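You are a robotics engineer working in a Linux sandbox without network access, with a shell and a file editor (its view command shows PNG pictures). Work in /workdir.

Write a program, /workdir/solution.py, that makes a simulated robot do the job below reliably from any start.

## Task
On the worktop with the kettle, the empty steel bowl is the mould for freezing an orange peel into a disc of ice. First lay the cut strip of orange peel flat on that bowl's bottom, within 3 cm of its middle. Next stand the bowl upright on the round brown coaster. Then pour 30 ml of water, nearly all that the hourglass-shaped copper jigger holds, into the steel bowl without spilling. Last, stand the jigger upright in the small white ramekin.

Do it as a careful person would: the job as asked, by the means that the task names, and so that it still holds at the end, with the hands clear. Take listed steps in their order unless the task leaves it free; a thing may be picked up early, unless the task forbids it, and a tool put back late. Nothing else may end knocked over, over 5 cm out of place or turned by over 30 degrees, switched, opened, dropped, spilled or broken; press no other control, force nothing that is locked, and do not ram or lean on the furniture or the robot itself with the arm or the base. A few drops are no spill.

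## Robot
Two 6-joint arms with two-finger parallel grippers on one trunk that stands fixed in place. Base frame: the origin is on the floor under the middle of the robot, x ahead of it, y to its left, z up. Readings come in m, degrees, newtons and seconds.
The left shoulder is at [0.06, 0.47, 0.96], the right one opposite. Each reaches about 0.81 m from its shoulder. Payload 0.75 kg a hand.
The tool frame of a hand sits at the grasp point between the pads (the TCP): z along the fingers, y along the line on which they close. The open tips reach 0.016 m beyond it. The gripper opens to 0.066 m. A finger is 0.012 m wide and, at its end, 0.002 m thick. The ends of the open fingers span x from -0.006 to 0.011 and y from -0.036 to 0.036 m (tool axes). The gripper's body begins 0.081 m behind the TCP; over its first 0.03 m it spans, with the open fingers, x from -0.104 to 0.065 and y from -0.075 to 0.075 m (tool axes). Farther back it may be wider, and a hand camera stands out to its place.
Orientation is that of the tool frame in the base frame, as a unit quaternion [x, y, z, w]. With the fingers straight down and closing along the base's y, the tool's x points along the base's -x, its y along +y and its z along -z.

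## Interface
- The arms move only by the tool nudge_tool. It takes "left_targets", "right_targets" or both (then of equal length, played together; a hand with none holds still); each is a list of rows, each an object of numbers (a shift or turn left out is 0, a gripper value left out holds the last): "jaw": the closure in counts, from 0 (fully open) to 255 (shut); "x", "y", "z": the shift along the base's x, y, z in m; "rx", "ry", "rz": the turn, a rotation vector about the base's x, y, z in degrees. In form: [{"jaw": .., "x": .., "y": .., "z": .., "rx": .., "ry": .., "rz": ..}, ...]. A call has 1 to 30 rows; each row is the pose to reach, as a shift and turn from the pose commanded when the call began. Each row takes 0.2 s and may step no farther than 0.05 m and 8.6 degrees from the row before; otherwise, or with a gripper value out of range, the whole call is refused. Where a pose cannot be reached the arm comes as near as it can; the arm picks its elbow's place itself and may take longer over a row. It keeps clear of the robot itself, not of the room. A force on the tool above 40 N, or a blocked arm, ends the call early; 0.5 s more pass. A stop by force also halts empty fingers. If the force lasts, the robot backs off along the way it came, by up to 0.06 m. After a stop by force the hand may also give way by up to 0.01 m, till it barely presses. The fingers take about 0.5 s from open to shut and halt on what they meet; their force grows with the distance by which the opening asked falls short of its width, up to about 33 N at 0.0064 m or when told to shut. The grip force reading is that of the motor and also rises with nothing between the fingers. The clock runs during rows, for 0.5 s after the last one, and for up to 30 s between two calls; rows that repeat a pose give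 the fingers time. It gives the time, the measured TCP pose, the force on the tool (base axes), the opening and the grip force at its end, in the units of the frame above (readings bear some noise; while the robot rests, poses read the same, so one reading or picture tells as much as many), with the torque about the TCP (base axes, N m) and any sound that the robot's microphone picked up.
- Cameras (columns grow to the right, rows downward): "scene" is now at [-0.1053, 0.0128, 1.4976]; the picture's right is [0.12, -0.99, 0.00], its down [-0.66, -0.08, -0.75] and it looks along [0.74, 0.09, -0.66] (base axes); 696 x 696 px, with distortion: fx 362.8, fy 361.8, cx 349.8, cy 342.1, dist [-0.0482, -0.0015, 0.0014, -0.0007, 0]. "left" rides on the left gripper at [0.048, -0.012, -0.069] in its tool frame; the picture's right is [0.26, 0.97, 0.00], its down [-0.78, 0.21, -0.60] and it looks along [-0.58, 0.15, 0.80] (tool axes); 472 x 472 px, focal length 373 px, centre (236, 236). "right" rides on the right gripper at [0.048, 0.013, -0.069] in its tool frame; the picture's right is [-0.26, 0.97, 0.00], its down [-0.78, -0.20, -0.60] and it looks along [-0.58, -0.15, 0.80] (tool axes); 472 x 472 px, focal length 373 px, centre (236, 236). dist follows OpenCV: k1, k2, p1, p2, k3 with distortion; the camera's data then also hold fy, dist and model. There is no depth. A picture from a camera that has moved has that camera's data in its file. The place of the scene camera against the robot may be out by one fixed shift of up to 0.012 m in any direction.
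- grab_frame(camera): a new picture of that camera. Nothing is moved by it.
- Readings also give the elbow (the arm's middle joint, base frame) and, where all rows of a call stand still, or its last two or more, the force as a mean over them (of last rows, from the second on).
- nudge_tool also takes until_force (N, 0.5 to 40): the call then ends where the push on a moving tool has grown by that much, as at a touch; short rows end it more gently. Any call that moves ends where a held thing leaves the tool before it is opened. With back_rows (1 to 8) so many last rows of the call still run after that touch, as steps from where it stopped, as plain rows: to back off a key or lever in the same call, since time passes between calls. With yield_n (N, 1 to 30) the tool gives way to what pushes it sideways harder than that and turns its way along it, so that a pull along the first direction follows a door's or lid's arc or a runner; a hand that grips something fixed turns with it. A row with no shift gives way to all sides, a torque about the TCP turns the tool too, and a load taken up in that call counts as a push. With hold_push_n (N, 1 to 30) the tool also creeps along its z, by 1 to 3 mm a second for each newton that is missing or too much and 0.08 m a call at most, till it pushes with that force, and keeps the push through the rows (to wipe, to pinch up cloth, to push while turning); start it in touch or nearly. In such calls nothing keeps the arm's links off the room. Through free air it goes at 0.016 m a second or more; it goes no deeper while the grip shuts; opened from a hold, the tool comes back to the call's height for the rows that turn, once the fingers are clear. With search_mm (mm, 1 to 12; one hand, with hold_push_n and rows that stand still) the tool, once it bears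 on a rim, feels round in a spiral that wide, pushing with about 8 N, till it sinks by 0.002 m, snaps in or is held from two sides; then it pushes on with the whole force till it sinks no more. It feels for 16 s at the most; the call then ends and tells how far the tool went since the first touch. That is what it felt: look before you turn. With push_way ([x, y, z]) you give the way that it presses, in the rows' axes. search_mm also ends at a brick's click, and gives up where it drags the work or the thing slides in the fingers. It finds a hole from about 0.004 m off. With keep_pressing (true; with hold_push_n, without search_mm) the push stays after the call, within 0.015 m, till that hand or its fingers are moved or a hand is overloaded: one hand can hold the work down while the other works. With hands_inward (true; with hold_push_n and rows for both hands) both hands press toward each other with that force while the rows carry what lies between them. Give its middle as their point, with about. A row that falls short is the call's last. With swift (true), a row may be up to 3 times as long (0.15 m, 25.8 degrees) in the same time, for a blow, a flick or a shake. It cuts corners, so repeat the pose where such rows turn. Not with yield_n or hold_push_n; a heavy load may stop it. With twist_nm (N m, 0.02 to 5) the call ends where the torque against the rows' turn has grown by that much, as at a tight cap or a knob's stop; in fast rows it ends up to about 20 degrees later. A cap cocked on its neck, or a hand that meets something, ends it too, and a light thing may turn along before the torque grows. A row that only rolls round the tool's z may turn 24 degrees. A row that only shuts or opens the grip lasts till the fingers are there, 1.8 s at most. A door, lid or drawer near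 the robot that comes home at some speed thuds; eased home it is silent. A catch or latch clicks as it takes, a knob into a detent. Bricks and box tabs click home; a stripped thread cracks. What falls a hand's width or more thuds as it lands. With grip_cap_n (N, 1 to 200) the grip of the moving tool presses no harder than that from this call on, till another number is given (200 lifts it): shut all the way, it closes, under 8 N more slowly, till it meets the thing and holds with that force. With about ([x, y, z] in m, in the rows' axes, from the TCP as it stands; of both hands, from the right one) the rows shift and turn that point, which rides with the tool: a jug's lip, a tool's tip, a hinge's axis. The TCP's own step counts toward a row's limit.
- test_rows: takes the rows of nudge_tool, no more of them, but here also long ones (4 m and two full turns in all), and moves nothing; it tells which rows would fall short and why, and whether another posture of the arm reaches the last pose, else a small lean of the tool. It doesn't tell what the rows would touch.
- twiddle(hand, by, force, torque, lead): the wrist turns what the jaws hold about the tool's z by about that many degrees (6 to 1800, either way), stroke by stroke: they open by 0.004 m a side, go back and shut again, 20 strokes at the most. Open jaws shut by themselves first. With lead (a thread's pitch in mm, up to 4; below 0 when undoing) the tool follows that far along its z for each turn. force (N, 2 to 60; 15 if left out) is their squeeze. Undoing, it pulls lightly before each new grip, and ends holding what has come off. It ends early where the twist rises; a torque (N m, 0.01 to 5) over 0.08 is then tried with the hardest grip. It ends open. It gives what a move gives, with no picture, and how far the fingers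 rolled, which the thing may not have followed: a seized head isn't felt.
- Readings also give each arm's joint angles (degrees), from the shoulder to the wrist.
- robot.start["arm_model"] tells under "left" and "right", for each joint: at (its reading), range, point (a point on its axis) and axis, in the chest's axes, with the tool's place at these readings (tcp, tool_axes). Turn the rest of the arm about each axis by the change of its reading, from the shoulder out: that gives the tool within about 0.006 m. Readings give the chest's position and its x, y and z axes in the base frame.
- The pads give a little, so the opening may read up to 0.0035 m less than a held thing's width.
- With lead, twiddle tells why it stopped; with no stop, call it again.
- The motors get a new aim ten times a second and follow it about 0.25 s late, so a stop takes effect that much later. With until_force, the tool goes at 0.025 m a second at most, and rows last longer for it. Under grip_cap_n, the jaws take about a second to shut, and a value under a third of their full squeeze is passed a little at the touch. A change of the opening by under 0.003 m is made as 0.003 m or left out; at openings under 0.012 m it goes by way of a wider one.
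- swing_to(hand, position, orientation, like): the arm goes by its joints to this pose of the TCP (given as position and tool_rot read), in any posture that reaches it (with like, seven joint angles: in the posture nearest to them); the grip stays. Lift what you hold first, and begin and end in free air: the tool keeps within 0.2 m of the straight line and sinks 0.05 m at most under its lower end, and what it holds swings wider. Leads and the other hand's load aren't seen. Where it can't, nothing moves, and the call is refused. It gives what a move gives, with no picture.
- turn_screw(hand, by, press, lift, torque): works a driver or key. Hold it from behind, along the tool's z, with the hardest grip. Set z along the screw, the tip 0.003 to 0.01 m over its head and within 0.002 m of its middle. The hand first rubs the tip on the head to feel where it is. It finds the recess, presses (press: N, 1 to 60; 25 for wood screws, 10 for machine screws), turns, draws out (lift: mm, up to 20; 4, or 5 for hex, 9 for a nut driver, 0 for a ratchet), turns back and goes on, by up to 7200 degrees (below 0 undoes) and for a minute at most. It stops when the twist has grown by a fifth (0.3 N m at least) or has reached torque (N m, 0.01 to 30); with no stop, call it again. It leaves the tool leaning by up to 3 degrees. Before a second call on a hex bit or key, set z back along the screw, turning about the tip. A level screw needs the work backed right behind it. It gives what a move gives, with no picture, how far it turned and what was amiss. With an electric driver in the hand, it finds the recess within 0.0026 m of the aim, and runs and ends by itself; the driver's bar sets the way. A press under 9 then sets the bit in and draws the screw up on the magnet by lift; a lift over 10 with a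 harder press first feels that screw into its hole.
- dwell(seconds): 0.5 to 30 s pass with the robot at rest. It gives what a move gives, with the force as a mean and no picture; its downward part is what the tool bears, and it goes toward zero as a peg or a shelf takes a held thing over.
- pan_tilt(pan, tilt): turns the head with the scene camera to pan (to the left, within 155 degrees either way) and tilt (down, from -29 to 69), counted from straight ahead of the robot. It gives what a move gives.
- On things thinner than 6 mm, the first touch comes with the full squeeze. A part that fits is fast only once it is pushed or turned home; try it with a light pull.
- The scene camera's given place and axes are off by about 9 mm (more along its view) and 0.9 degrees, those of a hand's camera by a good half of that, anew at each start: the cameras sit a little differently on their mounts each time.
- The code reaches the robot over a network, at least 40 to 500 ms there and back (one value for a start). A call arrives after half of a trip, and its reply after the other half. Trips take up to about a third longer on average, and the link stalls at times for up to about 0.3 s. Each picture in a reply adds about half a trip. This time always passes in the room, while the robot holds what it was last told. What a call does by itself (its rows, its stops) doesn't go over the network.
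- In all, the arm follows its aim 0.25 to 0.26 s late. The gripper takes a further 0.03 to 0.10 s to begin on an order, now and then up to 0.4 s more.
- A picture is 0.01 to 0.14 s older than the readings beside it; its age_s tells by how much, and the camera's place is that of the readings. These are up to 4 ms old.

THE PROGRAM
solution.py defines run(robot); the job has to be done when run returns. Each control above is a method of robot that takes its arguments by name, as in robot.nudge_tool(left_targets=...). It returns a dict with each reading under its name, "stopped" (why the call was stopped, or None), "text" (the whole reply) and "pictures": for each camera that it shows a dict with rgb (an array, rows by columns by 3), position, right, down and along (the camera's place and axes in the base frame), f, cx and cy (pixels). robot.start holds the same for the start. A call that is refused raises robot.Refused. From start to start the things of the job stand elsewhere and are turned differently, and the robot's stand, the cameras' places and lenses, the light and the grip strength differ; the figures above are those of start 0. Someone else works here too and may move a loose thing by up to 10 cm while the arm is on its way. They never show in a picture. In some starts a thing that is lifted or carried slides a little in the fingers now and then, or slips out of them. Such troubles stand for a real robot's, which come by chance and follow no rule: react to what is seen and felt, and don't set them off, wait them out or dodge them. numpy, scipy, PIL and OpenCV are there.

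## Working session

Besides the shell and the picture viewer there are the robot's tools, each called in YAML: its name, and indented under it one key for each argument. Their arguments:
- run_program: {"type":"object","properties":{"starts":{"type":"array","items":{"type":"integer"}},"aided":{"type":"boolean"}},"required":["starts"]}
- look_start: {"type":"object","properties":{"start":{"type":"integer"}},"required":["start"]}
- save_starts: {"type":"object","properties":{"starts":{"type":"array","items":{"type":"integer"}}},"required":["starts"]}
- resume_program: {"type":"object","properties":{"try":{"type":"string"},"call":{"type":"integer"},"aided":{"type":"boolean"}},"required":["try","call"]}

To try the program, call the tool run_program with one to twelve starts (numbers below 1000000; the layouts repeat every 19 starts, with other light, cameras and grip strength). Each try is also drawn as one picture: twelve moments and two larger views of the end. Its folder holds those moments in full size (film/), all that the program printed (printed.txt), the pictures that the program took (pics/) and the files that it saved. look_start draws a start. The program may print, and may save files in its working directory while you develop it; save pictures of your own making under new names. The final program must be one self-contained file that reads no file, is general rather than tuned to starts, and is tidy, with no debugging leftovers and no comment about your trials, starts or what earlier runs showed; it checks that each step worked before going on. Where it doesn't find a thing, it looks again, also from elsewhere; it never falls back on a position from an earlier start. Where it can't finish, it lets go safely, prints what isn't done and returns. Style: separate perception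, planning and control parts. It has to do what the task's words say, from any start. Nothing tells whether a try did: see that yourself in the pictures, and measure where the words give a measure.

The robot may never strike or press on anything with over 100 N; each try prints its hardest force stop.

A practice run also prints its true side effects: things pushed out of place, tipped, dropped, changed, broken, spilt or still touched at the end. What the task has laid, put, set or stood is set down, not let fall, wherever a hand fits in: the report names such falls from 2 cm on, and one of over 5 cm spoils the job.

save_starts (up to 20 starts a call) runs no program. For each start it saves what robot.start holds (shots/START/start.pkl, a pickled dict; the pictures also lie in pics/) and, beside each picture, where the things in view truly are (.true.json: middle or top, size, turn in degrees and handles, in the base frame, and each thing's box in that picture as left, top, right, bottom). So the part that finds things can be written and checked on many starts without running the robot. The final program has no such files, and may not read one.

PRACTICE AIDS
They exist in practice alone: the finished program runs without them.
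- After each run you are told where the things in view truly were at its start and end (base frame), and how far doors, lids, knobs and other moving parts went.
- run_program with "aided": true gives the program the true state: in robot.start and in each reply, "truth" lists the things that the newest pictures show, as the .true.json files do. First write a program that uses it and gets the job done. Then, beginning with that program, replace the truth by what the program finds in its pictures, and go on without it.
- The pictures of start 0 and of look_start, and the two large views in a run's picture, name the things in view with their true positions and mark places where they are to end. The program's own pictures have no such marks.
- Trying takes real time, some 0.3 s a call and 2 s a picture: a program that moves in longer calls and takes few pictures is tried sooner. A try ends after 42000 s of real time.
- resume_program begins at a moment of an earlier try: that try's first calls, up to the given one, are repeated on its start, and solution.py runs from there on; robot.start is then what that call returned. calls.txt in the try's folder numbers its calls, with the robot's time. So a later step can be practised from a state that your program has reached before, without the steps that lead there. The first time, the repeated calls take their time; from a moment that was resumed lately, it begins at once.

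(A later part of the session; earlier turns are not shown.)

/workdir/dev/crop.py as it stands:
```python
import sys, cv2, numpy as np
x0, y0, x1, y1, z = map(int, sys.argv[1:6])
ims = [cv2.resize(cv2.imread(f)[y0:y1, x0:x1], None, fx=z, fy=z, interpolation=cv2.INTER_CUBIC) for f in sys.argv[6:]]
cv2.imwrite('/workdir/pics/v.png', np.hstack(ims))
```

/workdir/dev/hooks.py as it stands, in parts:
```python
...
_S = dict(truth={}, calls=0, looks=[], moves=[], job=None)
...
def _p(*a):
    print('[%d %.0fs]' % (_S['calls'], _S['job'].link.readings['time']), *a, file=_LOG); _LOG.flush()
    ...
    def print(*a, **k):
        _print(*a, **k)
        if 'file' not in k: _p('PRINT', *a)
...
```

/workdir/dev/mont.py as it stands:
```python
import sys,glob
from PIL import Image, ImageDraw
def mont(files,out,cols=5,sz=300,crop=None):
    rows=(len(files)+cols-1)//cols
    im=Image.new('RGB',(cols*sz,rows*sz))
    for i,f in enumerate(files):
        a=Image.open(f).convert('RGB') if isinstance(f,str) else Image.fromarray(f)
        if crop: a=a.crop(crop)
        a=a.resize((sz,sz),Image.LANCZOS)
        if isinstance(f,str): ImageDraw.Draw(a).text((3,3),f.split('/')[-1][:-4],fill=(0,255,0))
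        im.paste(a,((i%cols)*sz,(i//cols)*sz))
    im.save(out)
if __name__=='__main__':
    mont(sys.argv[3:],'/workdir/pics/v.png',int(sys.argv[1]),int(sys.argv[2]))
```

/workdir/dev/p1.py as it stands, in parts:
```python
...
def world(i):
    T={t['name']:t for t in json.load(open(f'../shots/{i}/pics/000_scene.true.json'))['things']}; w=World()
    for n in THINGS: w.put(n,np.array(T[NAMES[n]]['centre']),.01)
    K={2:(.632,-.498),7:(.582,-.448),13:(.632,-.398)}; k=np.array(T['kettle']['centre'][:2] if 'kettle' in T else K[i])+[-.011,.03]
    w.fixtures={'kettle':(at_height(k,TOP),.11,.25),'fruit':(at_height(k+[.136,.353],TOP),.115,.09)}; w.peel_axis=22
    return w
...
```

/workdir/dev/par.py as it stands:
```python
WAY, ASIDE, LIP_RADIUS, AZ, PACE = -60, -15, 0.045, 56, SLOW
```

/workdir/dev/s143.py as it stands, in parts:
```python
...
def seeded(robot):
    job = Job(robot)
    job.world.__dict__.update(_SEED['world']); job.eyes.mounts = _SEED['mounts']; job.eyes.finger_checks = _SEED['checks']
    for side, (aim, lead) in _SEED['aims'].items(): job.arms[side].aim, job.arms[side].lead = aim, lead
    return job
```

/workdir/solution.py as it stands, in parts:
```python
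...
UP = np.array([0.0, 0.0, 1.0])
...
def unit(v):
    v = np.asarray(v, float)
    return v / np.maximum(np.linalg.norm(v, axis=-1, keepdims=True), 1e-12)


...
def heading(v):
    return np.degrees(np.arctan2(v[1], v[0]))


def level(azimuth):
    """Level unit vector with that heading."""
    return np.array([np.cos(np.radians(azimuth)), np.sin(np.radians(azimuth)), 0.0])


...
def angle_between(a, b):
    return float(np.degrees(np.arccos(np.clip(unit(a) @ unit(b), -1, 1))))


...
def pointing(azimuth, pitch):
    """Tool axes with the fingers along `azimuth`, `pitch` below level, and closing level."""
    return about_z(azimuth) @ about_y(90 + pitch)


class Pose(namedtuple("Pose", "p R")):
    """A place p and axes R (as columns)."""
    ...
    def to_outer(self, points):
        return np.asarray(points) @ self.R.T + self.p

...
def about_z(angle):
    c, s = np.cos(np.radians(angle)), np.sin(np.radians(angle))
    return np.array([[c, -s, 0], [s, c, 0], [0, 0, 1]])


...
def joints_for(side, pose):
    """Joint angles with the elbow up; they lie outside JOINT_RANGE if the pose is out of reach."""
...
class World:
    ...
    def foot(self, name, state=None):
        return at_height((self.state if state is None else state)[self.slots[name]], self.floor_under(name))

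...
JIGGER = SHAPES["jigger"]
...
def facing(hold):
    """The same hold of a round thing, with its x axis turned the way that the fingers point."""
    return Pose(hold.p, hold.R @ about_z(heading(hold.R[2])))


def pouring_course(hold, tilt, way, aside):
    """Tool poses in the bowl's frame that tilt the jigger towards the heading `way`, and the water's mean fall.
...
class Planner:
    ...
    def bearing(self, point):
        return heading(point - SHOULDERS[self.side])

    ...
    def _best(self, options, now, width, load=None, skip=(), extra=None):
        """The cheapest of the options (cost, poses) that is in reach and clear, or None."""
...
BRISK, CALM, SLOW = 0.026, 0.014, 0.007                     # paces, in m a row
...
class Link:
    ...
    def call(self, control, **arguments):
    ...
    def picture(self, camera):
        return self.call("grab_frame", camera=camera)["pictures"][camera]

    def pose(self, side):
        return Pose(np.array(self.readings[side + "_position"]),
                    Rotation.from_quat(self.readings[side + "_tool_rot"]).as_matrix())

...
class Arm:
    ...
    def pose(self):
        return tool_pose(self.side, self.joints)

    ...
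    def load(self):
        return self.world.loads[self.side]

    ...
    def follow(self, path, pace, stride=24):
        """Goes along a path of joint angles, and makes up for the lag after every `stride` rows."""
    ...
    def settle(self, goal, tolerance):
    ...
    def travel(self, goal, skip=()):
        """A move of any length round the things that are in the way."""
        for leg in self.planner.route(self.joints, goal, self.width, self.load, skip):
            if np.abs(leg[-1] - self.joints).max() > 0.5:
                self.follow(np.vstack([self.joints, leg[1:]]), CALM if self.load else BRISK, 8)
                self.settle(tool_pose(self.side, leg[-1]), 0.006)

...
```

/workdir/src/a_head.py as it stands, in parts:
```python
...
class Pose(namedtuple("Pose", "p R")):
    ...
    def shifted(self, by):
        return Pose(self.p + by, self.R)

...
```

View /workdir/pics/v.png

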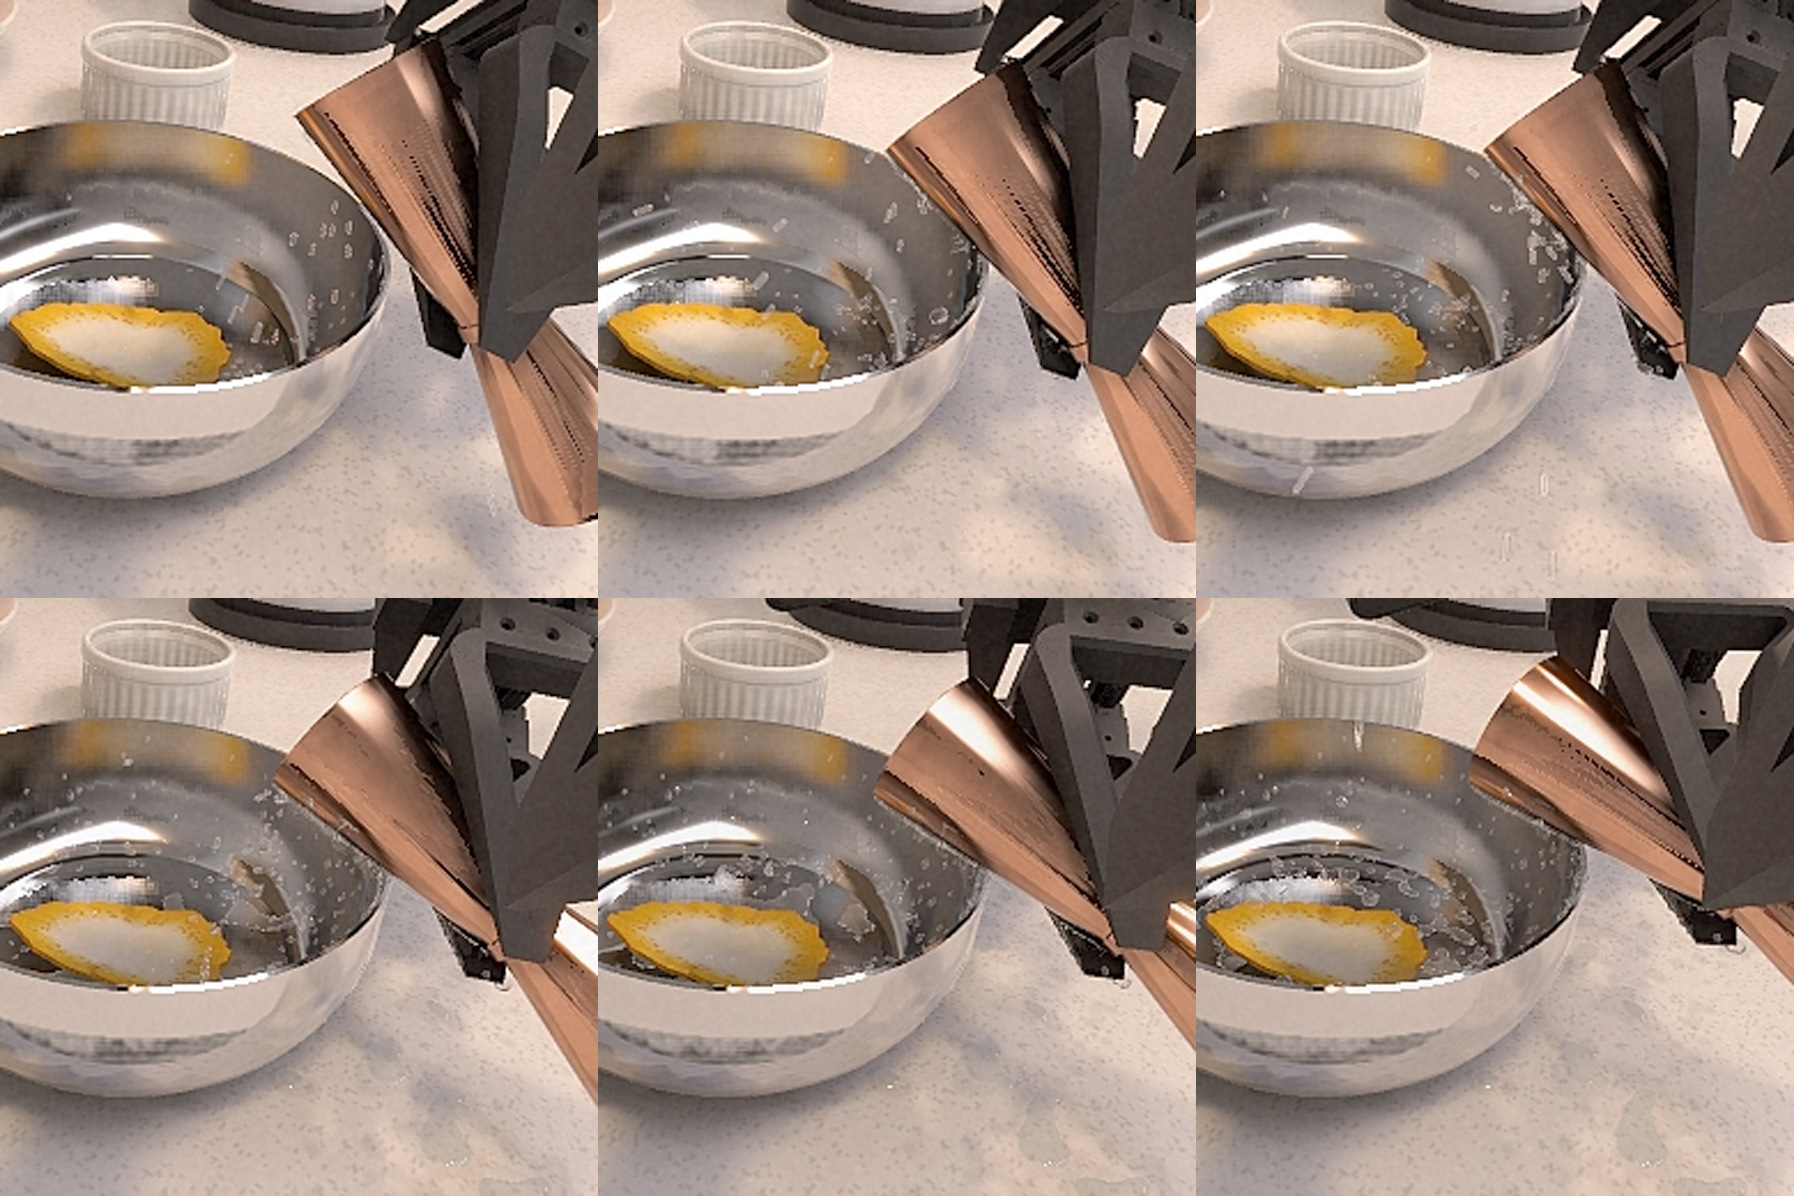

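```bash
cd /workdir && cat > dev/wet.py <<'E'
import sys, cv2, glob, numpy as np
def wet(ref, img):
    a, b = (np.log(cv2.GaussianBlur(cv2.imread(f, 0).astype(np.float32), (0, 0), 0.9) + 5) for f in (ref, img))
    D = a - b; D -= np.median(D[262:425, 160:400])
    D -= cv2.medianBlur(np.clip(128 + 400 * D, 0, 255).astype(np.uint8), 41).astype(np.float32) / 400 - 128 / 400
    ok = np.zeros(D.shape, np.uint8); ok[255:428, 150:410] = 1
    ok &= cv2.erode((np.minimum(a, b) > np.log(120)).astype(np.uint8), np.ones((3, 3), np.uint8))
    cv2.ellipse(ok, (307, 346), (46, 39), 0, 0, 360, 0, -1)
    W = np.where(ok & (D > 0.02), D, 0)
    im = np.clip(W * 2500, 0, 255).astype(np.uint8); cv2.ellipse(im, (307, 346), (46, 39), 0, 0, 360, 80, 1)
    return W.sum(), im[240:440, 150:410]
ims = []
for r in sys.argv[1:]:
    f = sorted(glob.glob(f'/workdir/runs/{r}*/pics/*_scene.png'))
    s, im = wet(f[-2], f[-1]); print(r, round(float(s), 1)); ims.append(im)
cv2.imwrite('/workdir/pics/v.png', cv2.resize(np.hstack(ims), None, fx=1.6, fy=1.6))
E
cat > dev/x4.py <<'E'
def course_of(hold, tilt, way, back, side):
    global LIP_RADIUS
    LIP_RADIUS = np.hypot(back, side)
    return pouring_course(hold, tilt, way, np.sign(way) * np.degrees(np.arctan2(side, back)))
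def run(robot):
    job = _S['job'] = seeded(robot); arm = job.arms['right']
    b = job.world.foot('bowl'); hold = facing(arm.load.pose); park = Pose(np.array([0.38, -0.33, 1.1]), pointing(20, 33))
    course, fall = course_of(hold, 75, WAY, BACK, SIDE)
    plan = arm.planner._best([(abs(s) / 40, [Pose(b, about_z(arm.planner.bearing(b) + s)) @ t for t in course]) for s in range(-96, 97, 12)], arm.joints, 0.024, arm.load, ('bowl',))
    poses = plan.poses; J = [p @ hold for p in poses]
    lips = np.array([j.to_outer(JIGGER.radius * level(WAY) + UP * JIGGER.height) for j in J]) - b
    print('cost %.1f' % plan.cost, 'lip', lips[0, :2].round(3), 'heading %.0f' % heading(J[-1].R[:, 2]), (lips[5:, 2] * 1000).round())
    arm.travel(park); job.link.picture('scene')
    arm.travel(poses[0])
    def go(ps, pace, stride=24): arm.follow(np.array([arm.joints] + [joints_for('right', p) for p in ps]), pace, stride)
    go(poses[:6], CALM, 5); arm.settle(poses[5], 0.003); t0 = job.link.readings['time']
    go(poses[6:], PACE); print('took %.1f' % (job.link.readings['time'] - t0 - 0.7), 'tilt %.1f' % angle_between((arm.pose @ hold).R[:, 2], UP), (arm.pose.p - poses[-1].p).round(3))
    robot.dwell(seconds=2)
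    go(poses[::-1], BACKPACE); arm.travel(park); job.link.picture('scene')
E
cat > dev/px.sh <<'E'
#!/bin/bash
cd /workdir; echo "WAY, BACK, SIDE, PACE, BACKPACE = $1" > dev/par.py; echo "$2" >> dev/par.py
cat src/[a-f]_*.py dev/hooks.py dev/s143.py dev/par.py dev/x4.py > solution.py
E
chmod +x dev/px.sh; dev/px.sh "-60, 0.02, 0.045, 0.04, 0.03"
```

```text
(no output)
```

resume_program:
  try: "012_start12"
  call: 143

```text
start 12: the program ran to its end; ended at 219 s after 22 calls; force stops 0; side effects: jigger is still touched; picture: runs/019_start12/film.png
truly, at the start (base frame, m): orange peel middle [0.38, 0.13, 0.914]; steel cube bowl middle [0.509, 0.331, 0.938], turned 123.0 degrees; coaster middle [0.45, 0.088, 0.913], turned 53.0 degrees; tall copper jigger middle [0.367, -0.17, 0.971], turned -31.0 degrees; ramekin middle [0.573, -0.107, 0.933], turned 0.0 degrees; kettle switch middle [0.549, -0.453, 0.948], turned to 0.0 degrees (shut 0.0, open 14.0); kettle lid middle [0.623, -0.371, 1.125], turned to -0.0 degrees (shut 0.0, open 82.0); kettle middle [0.632, -0.398, 1.024], turned -70.0 degrees; kettle base middle [0.621, -0.368, 0.921], turned -70.0 degrees
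truly, at the end (base frame, m): orange peel middle [0.471, 0.09, 0.924]; steel cube bowl middle [0.475, 0.084, 0.944], turned 107.0 degrees; coaster middle [0.45, 0.088, 0.913], turned 53.0 degrees; tall copper jigger middle [0.378, -0.324, 1.102], turned -31.0 degrees; ramekin middle [0.573, -0.107, 0.933], turned 0.0 degrees; kettle lid middle [0.623, -0.371, 1.125], turned to -0.0 degrees (shut 0.0, open 82.0); kettle middle [0.632, -0.398, 1.024], turned -70.0 degrees; kettle base middle [0.621, -0.368, 0.921], turned -70.0 degrees
truly, parts that move: kettle switch turns from 0 (shut) to 14 (open) degrees: 0 at the start, 0 to 0 on the way, 0 at the end; kettle lid turns from 0 (shut) to 82 (open) degrees: -0 at the start, -0 to -0 on the way, -0 at the end; top sink run drawer slides from 0 (shut) to 475 (open) mm: 0 at the start, 0 to 0 on the way, 0 at the end; second sink run drawer slides from 0 (shut) to 475 (open) mm: 0 at the start, 0 to 0 on the way, 0 at the end
cost 2.4 lip [-0.032 -0.037] heading -17 [164. 145. 126. 112. 106.  95.  89.  80.]
took 2.2 tilt 74.3 [ 0.002 -0.001  0.001]
```

```bash
cd /workdir && python3 dev/wet.py 019; dev/px.sh "-60, 0.045, 0.012, 0.04, 0.03"
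```

```text
019 93.3
```

resume_program:
  try: "012_start12"
  call: 143

```text
start 12: the program ran to its end; ended at 222 s after 23 calls; force stops 0; side effects: jigger is still touched; picture: runs/020_start12/film.png
truly, at the start (base frame, m): orange peel middle [0.38, 0.13, 0.914]; steel cube bowl middle [0.509, 0.331, 0.938], turned 123.0 degrees; coaster middle [0.45, 0.088, 0.913], turned 53.0 degrees; tall copper jigger middle [0.367, -0.17, 0.971], turned -31.0 degrees; ramekin middle [0.573, -0.107, 0.933], turned 0.0 degrees; kettle switch middle [0.549, -0.453, 0.948], turned to 0.0 degrees (shut 0.0, open 14.0); kettle lid middle [0.623, -0.371, 1.125], turned to -0.0 degrees (shut 0.0, open 82.0); kettle middle [0.632, -0.398, 1.024], turned -70.0 degrees; kettle base middle [0.621, -0.368, 0.921], turned -70.0 degrees
truly, at the end (base frame, m): orange peel middle [0.463, 0.082, 0.924]; steel cube bowl middle [0.466, 0.076, 0.944], turned 96.0 degrees; coaster middle [0.45, 0.088, 0.913], turned 53.0 degrees; tall copper jigger middle [0.379, -0.324, 1.102], turned -31.0 degrees; ramekin middle [0.573, -0.107, 0.933], turned 0.0 degrees; kettle lid middle [0.623, -0.371, 1.125], turned to -0.0 degrees (shut 0.0, open 82.0); kettle middle [0.632, -0.398, 1.024], turned -70.0 degrees; kettle base middle [0.621, -0.368, 0.921], turned -70.0 degrees
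truly, parts that move: kettle switch turns from 0 (shut) to 14 (open) degrees: 0 at the start, 0 to 0 on the way, 0 at the end; kettle lid turns from 0 (shut) to 82 (open) degrees: -0 at the start, -0 to -0 on the way, -0 at the end; top sink run drawer slides from 0 (shut) to 475 (open) mm: 0 at the start, 0 to 0 on the way, 0 at the end; second sink run drawer slides from 0 (shut) to 475 (open) mm: 0 at the start, 0 to 0 on the way, 0 at the end
cost 2.6 lip [-0.047  0.002] heading -17 [143. 124. 112. 101.  92.  87.  85.  85.]
took 2.0 tilt 74.5 [ 0.    -0.    -0.002]
```

```bash
cd /workdir && python3 dev/wet.py 019 020
```

```text
019 93.3
020 84.0
```

View /workdir/pics/v.png

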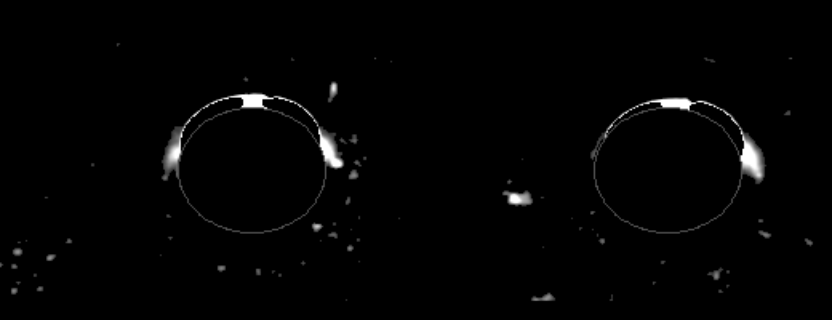

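```bash
cd /workdir && ls runs/020_start12/film; tail -12 runs/020_start12/calls.txt; python3 - <<'E'
import cv2, glob, numpy as np
fs = sorted(glob.glob('runs/020_start12/film/*.png'))[3:11]
ims = []
for f in fs:
    im = cv2.imread(f); h, w = im.shape[:2]
    im = cv2.resize(im[int(h * .33):int(h * .66), int(w * .25):int(w * .65)], (400, 400), interpolation=cv2.INTER_CUBIC); cv2.putText(im, f[-11:], (5, 20), 0, 0.6, (0, 255, 0), 2); ims.append(im)
cv2.imwrite('pics/v.png', np.vstack([np.hstack(ims[:4]), np.hstack(ims[4:])]))
E
```

```text
00_176s.png
01_183s.png
02_183s.png
03_194s.png
04_194s.png
05_206s.png
06_206s.png
07_218s.png
08_218s.png
09_221s.png
10_221s.png
11_222s.png
155 198.7 s nudge_tool
156 200.2 s nudge_tool
157 202.9 s nudge_tool
158 205.6 s dwell
159 209.3 s nudge_tool
160 211.2 s nudge_tool
161 213.6 s nudge_tool
162 215.9 s nudge_tool
163 218.2 s nudge_tool
164 220.4 s nudge_tool
165 221.3 s nudge_tool
166 221.5 s grab_frame
```

View /workdir/pics/v.png

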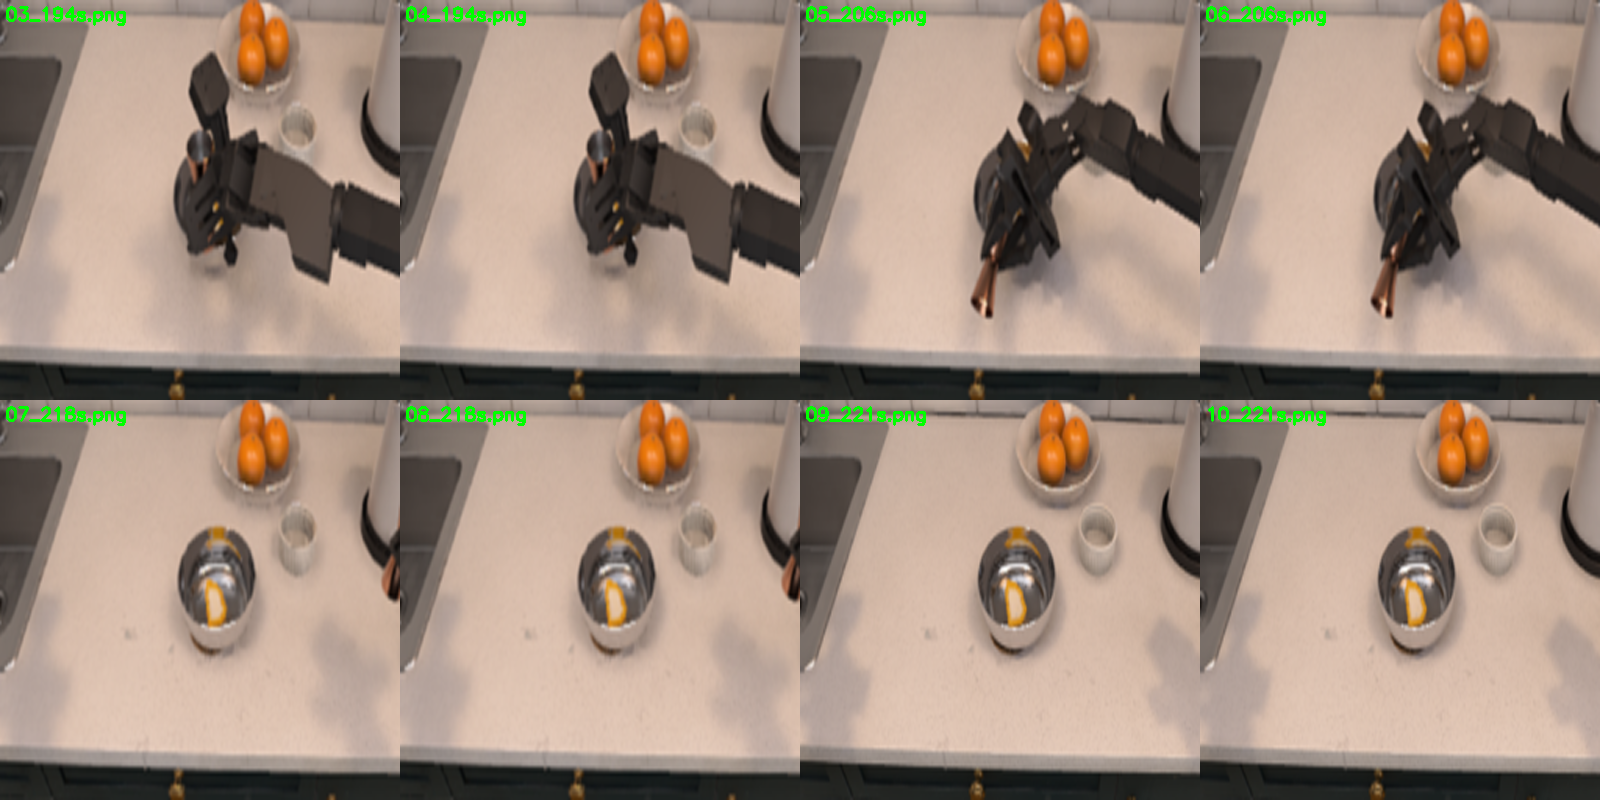

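```bash
cd /workdir && python3 - <<'E'
s = open('dev/x4.py').read()
s = s.replace("go(poses[::-1], BACKPACE);", "go([p.shifted(UP * 0.04) for p in poses[-3:3:-1]] + [poses[0].shifted(UP * 0.02)], CALM, 6);")
open('dev/x4.py', 'w').write(s)
E
dev/px.sh "-60, 0.045, 0.012, 0.04, 0"
```

```text
(no output)
```

resume_program:
  try: "012_start12"
  call: 143

```text
start 12: the program ran to its end; ended at 227 s after 27 calls; force stops 0; side effects: spilled 17 ml or g; jigger is still touched; something was spilt; picture: runs/021_start12/film.png
truly, at the start (base frame, m): orange peel middle [0.38, 0.13, 0.914]; steel cube bowl middle [0.509, 0.331, 0.938], turned 123.0 degrees; coaster middle [0.45, 0.088, 0.913], turned 53.0 degrees; tall copper jigger middle [0.367, -0.17, 0.971], turned -31.0 degrees; ramekin middle [0.573, -0.107, 0.933], turned 0.0 degrees; kettle switch middle [0.549, -0.453, 0.948], turned to 0.0 degrees (shut 0.0, open 14.0); kettle lid middle [0.623, -0.371, 1.125], turned to -0.0 degrees (shut 0.0, open 82.0); kettle middle [0.632, -0.398, 1.024], turned -70.0 degrees; kettle base middle [0.621, -0.368, 0.921], turned -70.0 degrees
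truly, at the end (base frame, m): orange peel middle [0.438, 0.087, 0.924]; steel cube bowl middle [0.441, 0.081, 0.944], turned 96.0 degrees; tall copper jigger middle [0.378, -0.322, 1.104], turned -31.0 degrees; ramekin middle [0.573, -0.107, 0.933], turned 0.0 degrees; kettle lid middle [0.623, -0.371, 1.125], turned to -0.0 degrees (shut 0.0, open 82.0); kettle middle [0.632, -0.398, 1.024], turned -70.0 degrees; kettle base middle [0.621, -0.368, 0.921], turned -70.0 degrees
truly, parts that move: kettle switch turns from 0 (shut) to 14 (open) degrees: 0 at the start, 0 to 0 on the way, 0 at the end; kettle lid turns from 0 (shut) to 82 (open) degrees: -0 at the start, -0 to -0 on the way, -0 at the end; top sink run drawer slides from 0 (shut) to 475 (open) mm: 0 at the start, 0 to 0 on the way, 0 at the end; second sink run drawer slides from 0 (shut) to 475 (open) mm: 0 at the start, 0 to 0 on the way, 0 at the end
cost 2.6 lip [-0.047  0.002] heading -17 [143. 124. 112. 101.  92.  87.  85.  85.]
took 2.0 tilt 74.2 [0.    0.002 0.001]
```

```bash
cd /workdir && dev/px.sh "-60, 0.02, 0.045, 0.04, 0"
```

```text
(no output)
```

resume_program:
  try: "012_start12"
  call: 143

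```text
start 12: the program ran to its end; ended at 223 s after 25 calls; force stops 0; side effects: jigger is still touched; picture: runs/022_start12/film.png
truly, at the start (base frame, m): orange peel middle [0.38, 0.13, 0.914]; steel cube bowl middle [0.509, 0.331, 0.938], turned 123.0 degrees; coaster middle [0.45, 0.088, 0.913], turned 53.0 degrees; tall copper jigger middle [0.367, -0.17, 0.971], turned -31.0 degrees; ramekin middle [0.573, -0.107, 0.933], turned 0.0 degrees; kettle switch middle [0.549, -0.453, 0.948], turned to 0.0 degrees (shut 0.0, open 14.0); kettle lid middle [0.623, -0.371, 1.125], turned to -0.0 degrees (shut 0.0, open 82.0); kettle middle [0.632, -0.398, 1.024], turned -70.0 degrees; kettle base middle [0.621, -0.368, 0.921], turned -70.0 degrees
truly, at the end (base frame, m): orange peel middle [0.438, 0.087, 0.924]; steel cube bowl middle [0.441, 0.081, 0.944], turned 96.0 degrees; tall copper jigger middle [0.376, -0.323, 1.105], turned -31.0 degrees; ramekin middle [0.573, -0.107, 0.933], turned 0.0 degrees; kettle lid middle [0.623, -0.371, 1.125], turned to -0.0 degrees (shut 0.0, open 82.0); kettle middle [0.632, -0.398, 1.024], turned -70.0 degrees; kettle base middle [0.621, -0.368, 0.921], turned -70.0 degrees
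truly, parts that move: kettle switch turns from 0 (shut) to 14 (open) degrees: 0 at the start, 0 to 0 on the way, 0 at the end; kettle lid turns from 0 (shut) to 82 (open) degrees: -0 at the start, -0 to -0 on the way, -0 at the end; top sink run drawer slides from 0 (shut) to 475 (open) mm: 0 at the start, 0 to 0 on the way, 0 at the end; second sink run drawer slides from 0 (shut) to 475 (open) mm: 0 at the start, 0 to 0 on the way, 0 at the end
cost 2.4 lip [-0.032 -0.037] heading -17 [164. 145. 126. 112. 106.  95.  89.  80.]
took 2.1 tilt 74.6 [ 0.002 -0.001 -0.001]
```

```bash
cd /workdir && dev/px.sh "-60, 0.04, 0.035, 0.022, 0"
```

```text
(no output)
```

resume_program:
  try: "012_start12"
  call: 143

```text
start 12: the program ran to its end; ended at 224 s after 25 calls; force stops 0; side effects: spilled 17 ml or g; jigger is still touched; something was spilt; picture: runs/023_start12/film.png
truly, at the start (base frame, m): orange peel middle [0.38, 0.13, 0.914]; steel cube bowl middle [0.509, 0.331, 0.938], turned 123.0 degrees; coaster middle [0.45, 0.088, 0.913], turned 53.0 degrees; tall copper jigger middle [0.367, -0.17, 0.971], turned -31.0 degrees; ramekin middle [0.573, -0.107, 0.933], turned 0.0 degrees; kettle switch middle [0.549, -0.453, 0.948], turned to 0.0 degrees (shut 0.0, open 14.0); kettle lid middle [0.623, -0.371, 1.125], turned to -0.0 degrees (shut 0.0, open 82.0); kettle middle [0.632, -0.398, 1.024], turned -70.0 degrees; kettle base middle [0.621, -0.368, 0.921], turned -70.0 degrees
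truly, at the end (base frame, m): orange peel middle [0.437, 0.087, 0.924]; steel cube bowl middle [0.441, 0.081, 0.944], turned 95.0 degrees; tall copper jigger middle [0.376, -0.323, 1.103], turned -31.0 degrees; ramekin middle [0.573, -0.107, 0.933], turned 0.0 degrees; kettle lid middle [0.623, -0.371, 1.125], turned to -0.0 degrees (shut 0.0, open 82.0); kettle middle [0.632, -0.398, 1.024], turned -70.0 degrees; kettle base middle [0.621, -0.368, 0.921], turned -70.0 degrees
truly, parts that move: kettle switch turns from 0 (shut) to 14 (open) degrees: 0 at the start, 0 to 0 on the way, 0 at the end; kettle lid turns from 0 (shut) to 82 (open) degrees: -0 at the start, -0 to -0 on the way, -0 at the end; top sink run drawer slides from 0 (shut) to 475 (open) mm: 0 at the start, 0 to 0 on the way, 0 at the end; second sink run drawer slides from 0 (shut) to 475 (open) mm: 0 at the start, 0 to 0 on the way, 0 at the end
cost 2.4 lip [-0.049 -0.022] heading -17 [143. 124. 112.  93.  88.  81.  75.  71.]
took 2.4 tilt 74.6 [ 0.    -0.001 -0.   ]
```

```bash
cd /workdir && python3 dev/wet.py 021 022 023
```

```text
021 382.6
022 26.3
023 404.6
```

View /workdir/pics/v.png

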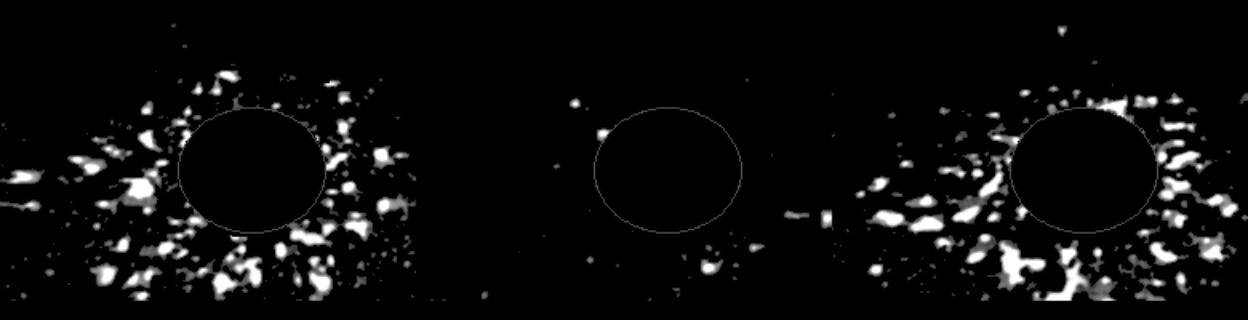

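```bash
cd /workdir && for r in runs/0*; do echo $r $(stat -c %y $r/film.png | cut -c6-16) $(tail -1 $r/calls.txt | cut -d' ' -f1-2); done; for r in 021 023; do ls runs/${r}_start12/film | tr '\n' ' '; sed -n 154,170p runs/${r}_start12/calls.txt | tr '\n' ';'; echo; done; python3 - <<'E'
import cv2, glob, numpy as np
ims = []
for r in ('021', '023'):
  for f in sorted(glob.glob(f'runs/{r}_start12/film/*.png'))[4:10:1][::1]:
    im = cv2.imread(f); h, w = im.shape[:2]
    im = cv2.resize(im[int(h * .33):int(h * .66), int(w * .2):int(w * .65)], (500, 330), interpolation=cv2.INTER_CUBIC); cv2.putText(im, r + f[-11:], (5, 20), 0, 0.6, (0, 255, 0), 2); ims.append(im)
cv2.imwrite('pics/v.png', np.vstack([np.hstack(ims[k:k + 3]) for k in range(0, 12, 3)]))
E
```

```text
runs/002_start0 01-01 00:00 4 3.4
runs/003_start0 01-01 00:00 47 51.0
runs/003_start12 01-01 00:00 47 58.4
runs/003_start14 01-01 00:00 47 56.5
runs/004_start12 01-01 00:00 127 132.0
runs/005_start12 01-01 00:00 103 135.4
runs/006_start12 01-01 00:00 20 38.9
runs/006_start15 01-01 00:00 20 46.1
runs/006_start18 01-01 00:00 20 36.8
runs/006_start9 01-01 00:00 2 3.9
runs/007_start12 01-01 00:00 23 47.7
runs/008_start12 01-01 00:00 24 49.9
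runs/009_start12 01-01 00:00 24 51.1
runs/010_start12 01-01 00:00 176 224.2
runs/011_start12 01-01 00:00 49 53.8
runs/012_start12 01-01 00:00 216 270.9
runs/013_start12 01-01 00:00 180 221.1
runs/014_start12 01-01 00:00 161 208.1
runs/015_start12 01-01 00:00 172 226.7
runs/016_start12 01-01 00:00 185 241.0
runs/017_start12 01-01 00:00 184 237.5
runs/018_start12 01-01 00:00 191 241.5
runs/019_start12 01-01 00:00 165 219.1
runs/020_start12 01-01 00:00 166 221.5
runs/021_start12 01-01 00:00 170 226.6
runs/022_start12 01-01 00:00 168 223.0
runs/023_start12 01-01 00:00 168 223.6
00_176s.png 01_183s.png 02_183s.png 03_193s.png 04_193s.png 05_204s.png 06_204s.png 07_215s.png 08_215s.png 09_227s.png 10_227s.png 11_227s.png 154 197.1 s nudge_tool;155 198.8 s nudge_tool;156 200.2 s nudge_tool;157 201.1 s nudge_tool;158 203.8 s nudge_tool;159 206.5 s dwell;160 208.4 s nudge_tool;161 210.2 s nudge_tool;162 211.9 s nudge_tool;163 213.7 s nudge_tool;164 215.5 s nudge_tool;165 217.2 s nudge_tool;166 219.5 s nudge_tool;167 221.8 s nudge_tool;168 224.1 s nudge_tool;169 226.5 s nudge_tool;170 226.6 s grab_frame;
00_176s.png 01_183s.png 02_183s.png 03_194s.png 04_194s.png 05_204s.png 06_204s.png 07_217s.png 08_217s.png 09_224s.png 10_224s.png 11_224s.png 154 197.0 s nudge_tool;155 198.5 s nudge_tool;156 201.6 s nudge_tool;157 204.3 s dwell;158 206.2 s nudge_tool;159 208.1 s nudge_tool;160 209.8 s nudge_tool;161 211.4 s nudge_tool;162 213.1 s nudge_tool;163 214.8 s nudge_tool;164 217.2 s nudge_tool;165 219.3 s nudge_tool;166 221.4 s nudge_tool;167 223.4 s nudge_tool;168 223.6 s grab_frame;
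```

View /workdir/pics/v.png

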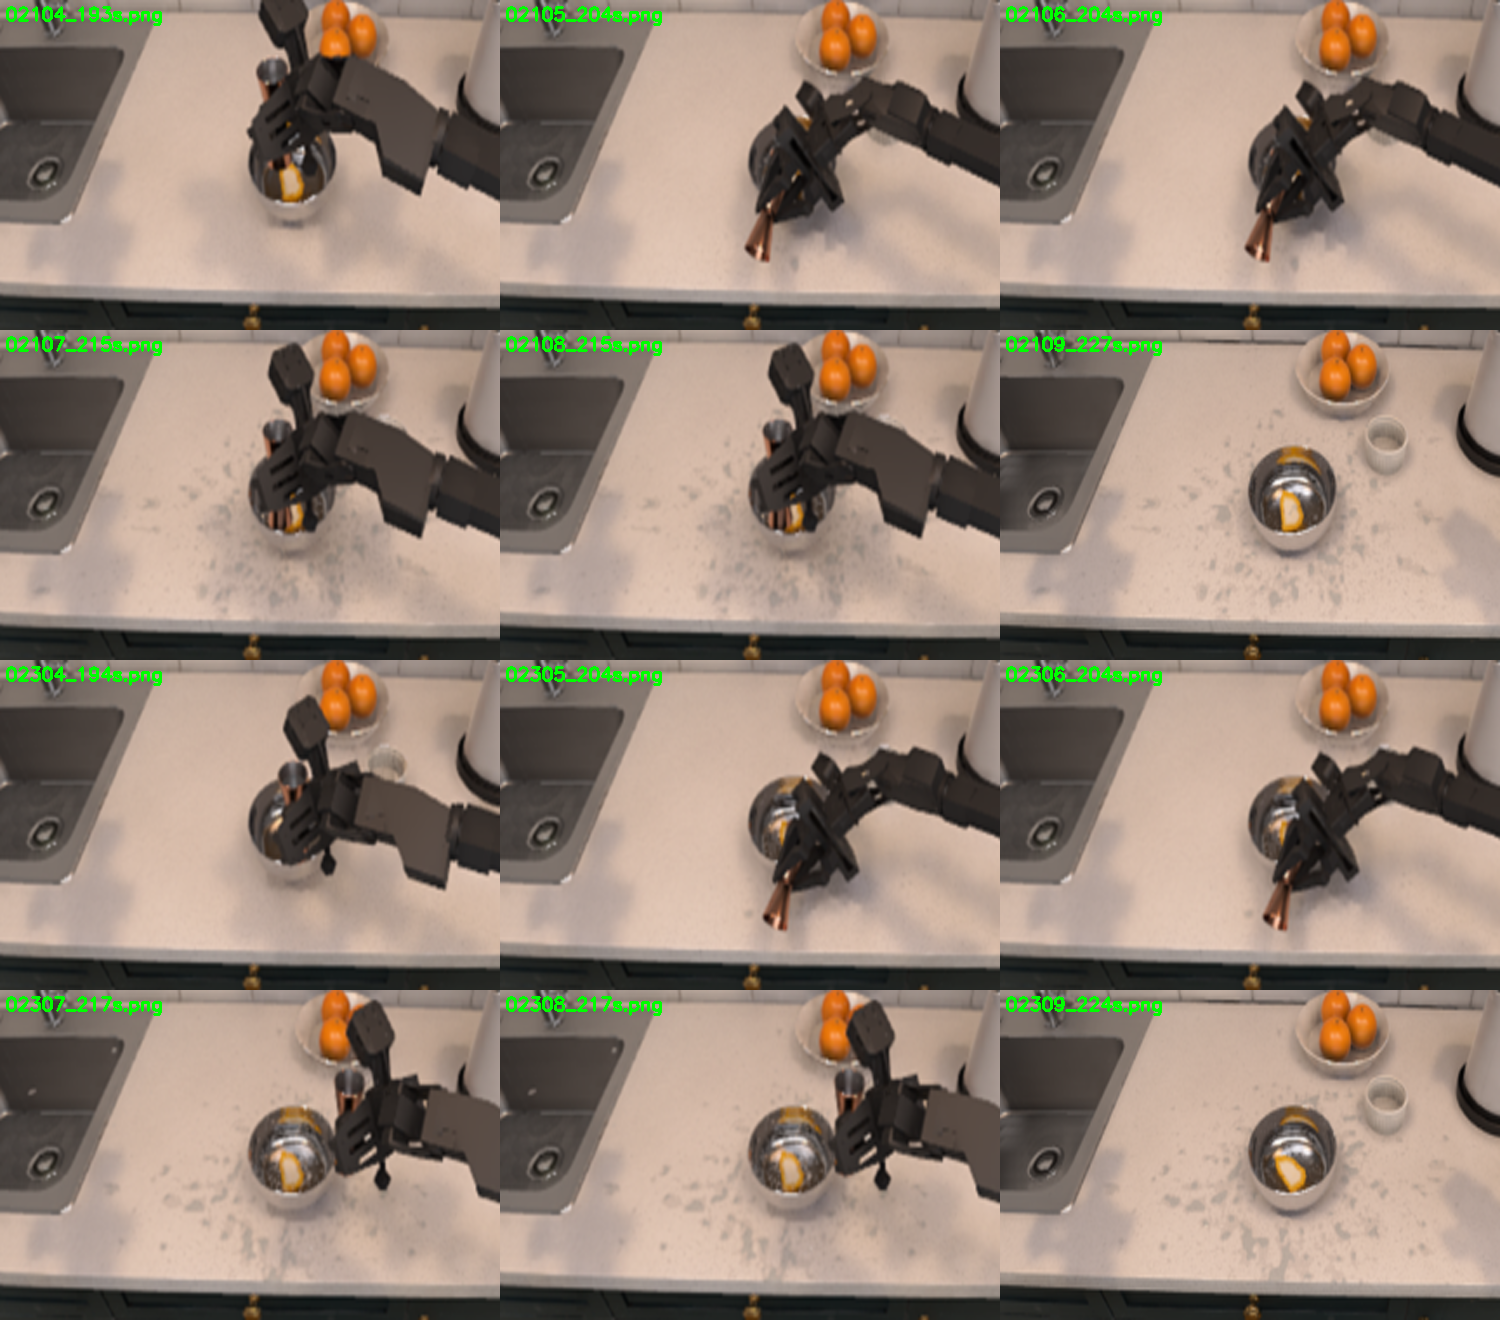

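```bash
cd /workdir && cat > dev/x5.py <<'E'
def run(robot):
    global LIP_RADIUS
    job = _S['job'] = seeded(robot); arm, left = job.arms['right'], job.arms['left']
    b = job.world.foot('bowl'); hold = facing(arm.load.pose)
    LIP_RADIUS = 0.0466
    course, fall = pouring_course(hold, 75, -60, -15)
    poses = [Pose(b, about_z(43)) @ t for t in course]
    mount = job.eyes.mounts['left']; R = pointing(-72, 80)
    left.travel(Pose(b + [0.0, 0, 0.02] - R @ mount.to_outer(unit([0, -0.25, 1]) * 0.3), R))
    arm.travel(poses[0])
    def go(ps, pace, stride=24): arm.follow(np.array([arm.joints] + [joints_for('right', p) for p in ps]), pace, stride)
    go(poses[:6], CALM, 5); arm.settle(poses[5], 0.003); job.link.picture('left')
    go(poses[6:], 0.04); t0 = job.link.readings['time']
    for k in range(30):
        r = job.link.call('grab_frame', camera='left'); T = {t['name']: t for t in r['truth']}
        p, bw = T.get('orange peel', {}), T.get('steel cube bowl', {})
        _p(k, '%.1f' % (r['time'] - t0), p.get('centre'), p.get('top_z'), [round(c[2] * 1000) for c in p.get('corners', [])], p.get('tilt'), '|', bw.get('centre'), bw.get('yaw'), bw.get('tilt'))
        if k % 2: job.link.call('dwell', seconds=0.5)
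    job.link.picture('scene')
E
cat src/[a-f]_*.py dev/hooks.py dev/s143.py dev/x5.py > solution.py
```

```text
(no output)
```

resume_program:
  try: "012_start12"
  call: 143
  aided: true

```text
start 12: the program crashed; ended at 200 s after 14 calls; force stops 0; side effects: jigger tipped; jigger is still touched; picture: runs/024_start12/film.png
truly, at the start (base frame, m): orange peel middle [0.38, 0.13, 0.914]; steel cube bowl middle [0.509, 0.331, 0.938], turned 123.0 degrees; coaster middle [0.45, 0.088, 0.913], turned 53.0 degrees; tall copper jigger middle [0.367, -0.17, 0.971], turned -31.0 degrees; ramekin middle [0.573, -0.107, 0.933], turned 0.0 degrees; kettle switch middle [0.549, -0.453, 0.948], turned to 0.0 degrees (shut 0.0, open 14.0); kettle lid middle [0.623, -0.371, 1.125], turned to -0.0 degrees (shut 0.0, open 82.0); kettle middle [0.632, -0.398, 1.024], turned -70.0 degrees; kettle base middle [0.621, -0.368, 0.921], turned -70.0 degrees
truly, at the end (base frame, m): orange peel middle [0.438, 0.087, 0.924]; steel cube bowl middle [0.441, 0.081, 0.944], turned 96.0 degrees; tall copper jigger middle [0.328, 0.102, 1.005], turned 13.0 degrees; ramekin middle [0.573, -0.107, 0.933], turned 0.0 degrees; top sink run drawer middle [0.524, 0.155, 0.787], slid to 0.0 (shut 0.0, open 0.475); orange middle [0.711, 0.003, 0.953]; second sink run drawer middle [0.524, 0.155, 0.641], slid to 0.0 (shut 0.0, open 0.475)
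truly, parts that move: kettle switch turns from 0 (shut) to 14 (open) degrees: 0 at the start, 0 to 0 on the way, 0 at the end; kettle lid turns from 0 (shut) to 82 (open) degrees: -0 at the start, -0 to -0 on the way, -0 at the end; top sink run drawer slides from 0 (shut) to 475 (open) mm: 0 at the start, 0 to 0 on the way, 0 at the end; second sink run drawer slides from 0 (shut) to 475 (open) mm: 0 at the start, 0 to 0 on the way, 0 at the end
Traceback (most recent call last):
  File "solution.py", line 1898, in run
    _p(k, '%.1f' % (r['time'] - t0), p.get('centre'), p.get('top_z'), [round(c[2] * 1000) for c in p.get('corners', [])], p.get('tilt'), '|', bw.get('centre'), bw.get('yaw'), bw.get('tilt'))
                    ~^^^^^^^^
KeyError: 'time'
```

```bash
cd /workdir; cut -c1-150 runs/024*/dev.txt | awk 'NR<4 || NR%2'; python3 dev/mont.py 4 400 $(ls runs/024_start12/pics/*_left.png | awk 'NR%3==2')
```

```text
[3 182s]    travel left [0.397 0.165 1.13 ] err (1 -1 -2) q [-40.  17.  55.  -5. 100.  31.]
[8 192s]    travel right [0.378 0.086 1.039] err (1 0 -0) q [ 66.  28.  69. -30.  37.  39.]
```

View /workdir/pics/v.png

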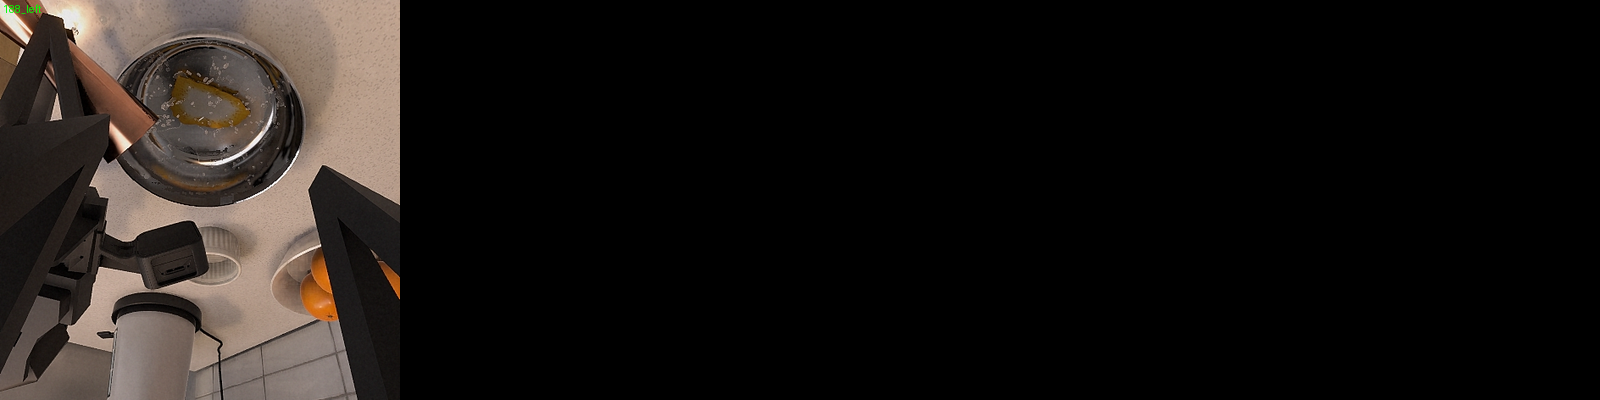

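```bash
cd /workdir && sed -i "s/'%.1f' % (r\['time'\] - t0)/'%.1f' % (job.link.readings['time'] - t0)/; s/\[round(c\[2\] \* 1000) for c in p.get('corners', \[\])\]/p.get('corners')/; s/r\['truth'\]/r.get('truth', [])/" dev/x5.py && cat src/[a-f]_*.py dev/hooks.py dev/s143.py dev/x5.py > solution.py; tail -7 dev/x5.py; python3 dev/crop.py 110 20 380 260 4 runs/024_start12/pics/188_left.png
```

```text
    go(poses[6:], 0.04); t0 = job.link.readings['time']
    for k in range(30):
        r = job.link.call('grab_frame', camera='left'); T = {t['name']: t for t in r.get('truth', [])}
        p, bw = T.get('orange peel', {}), T.get('steel cube bowl', {})
        _p(k, '%.1f' % (job.link.readings['time'] - t0), p.get('centre'), p.get('top_z'), p.get('corners'), p.get('tilt'), '|', bw.get('centre'), bw.get('yaw'), bw.get('tilt'))
        if k % 2: job.link.call('dwell', seconds=0.5)
    job.link.picture('scene')
```

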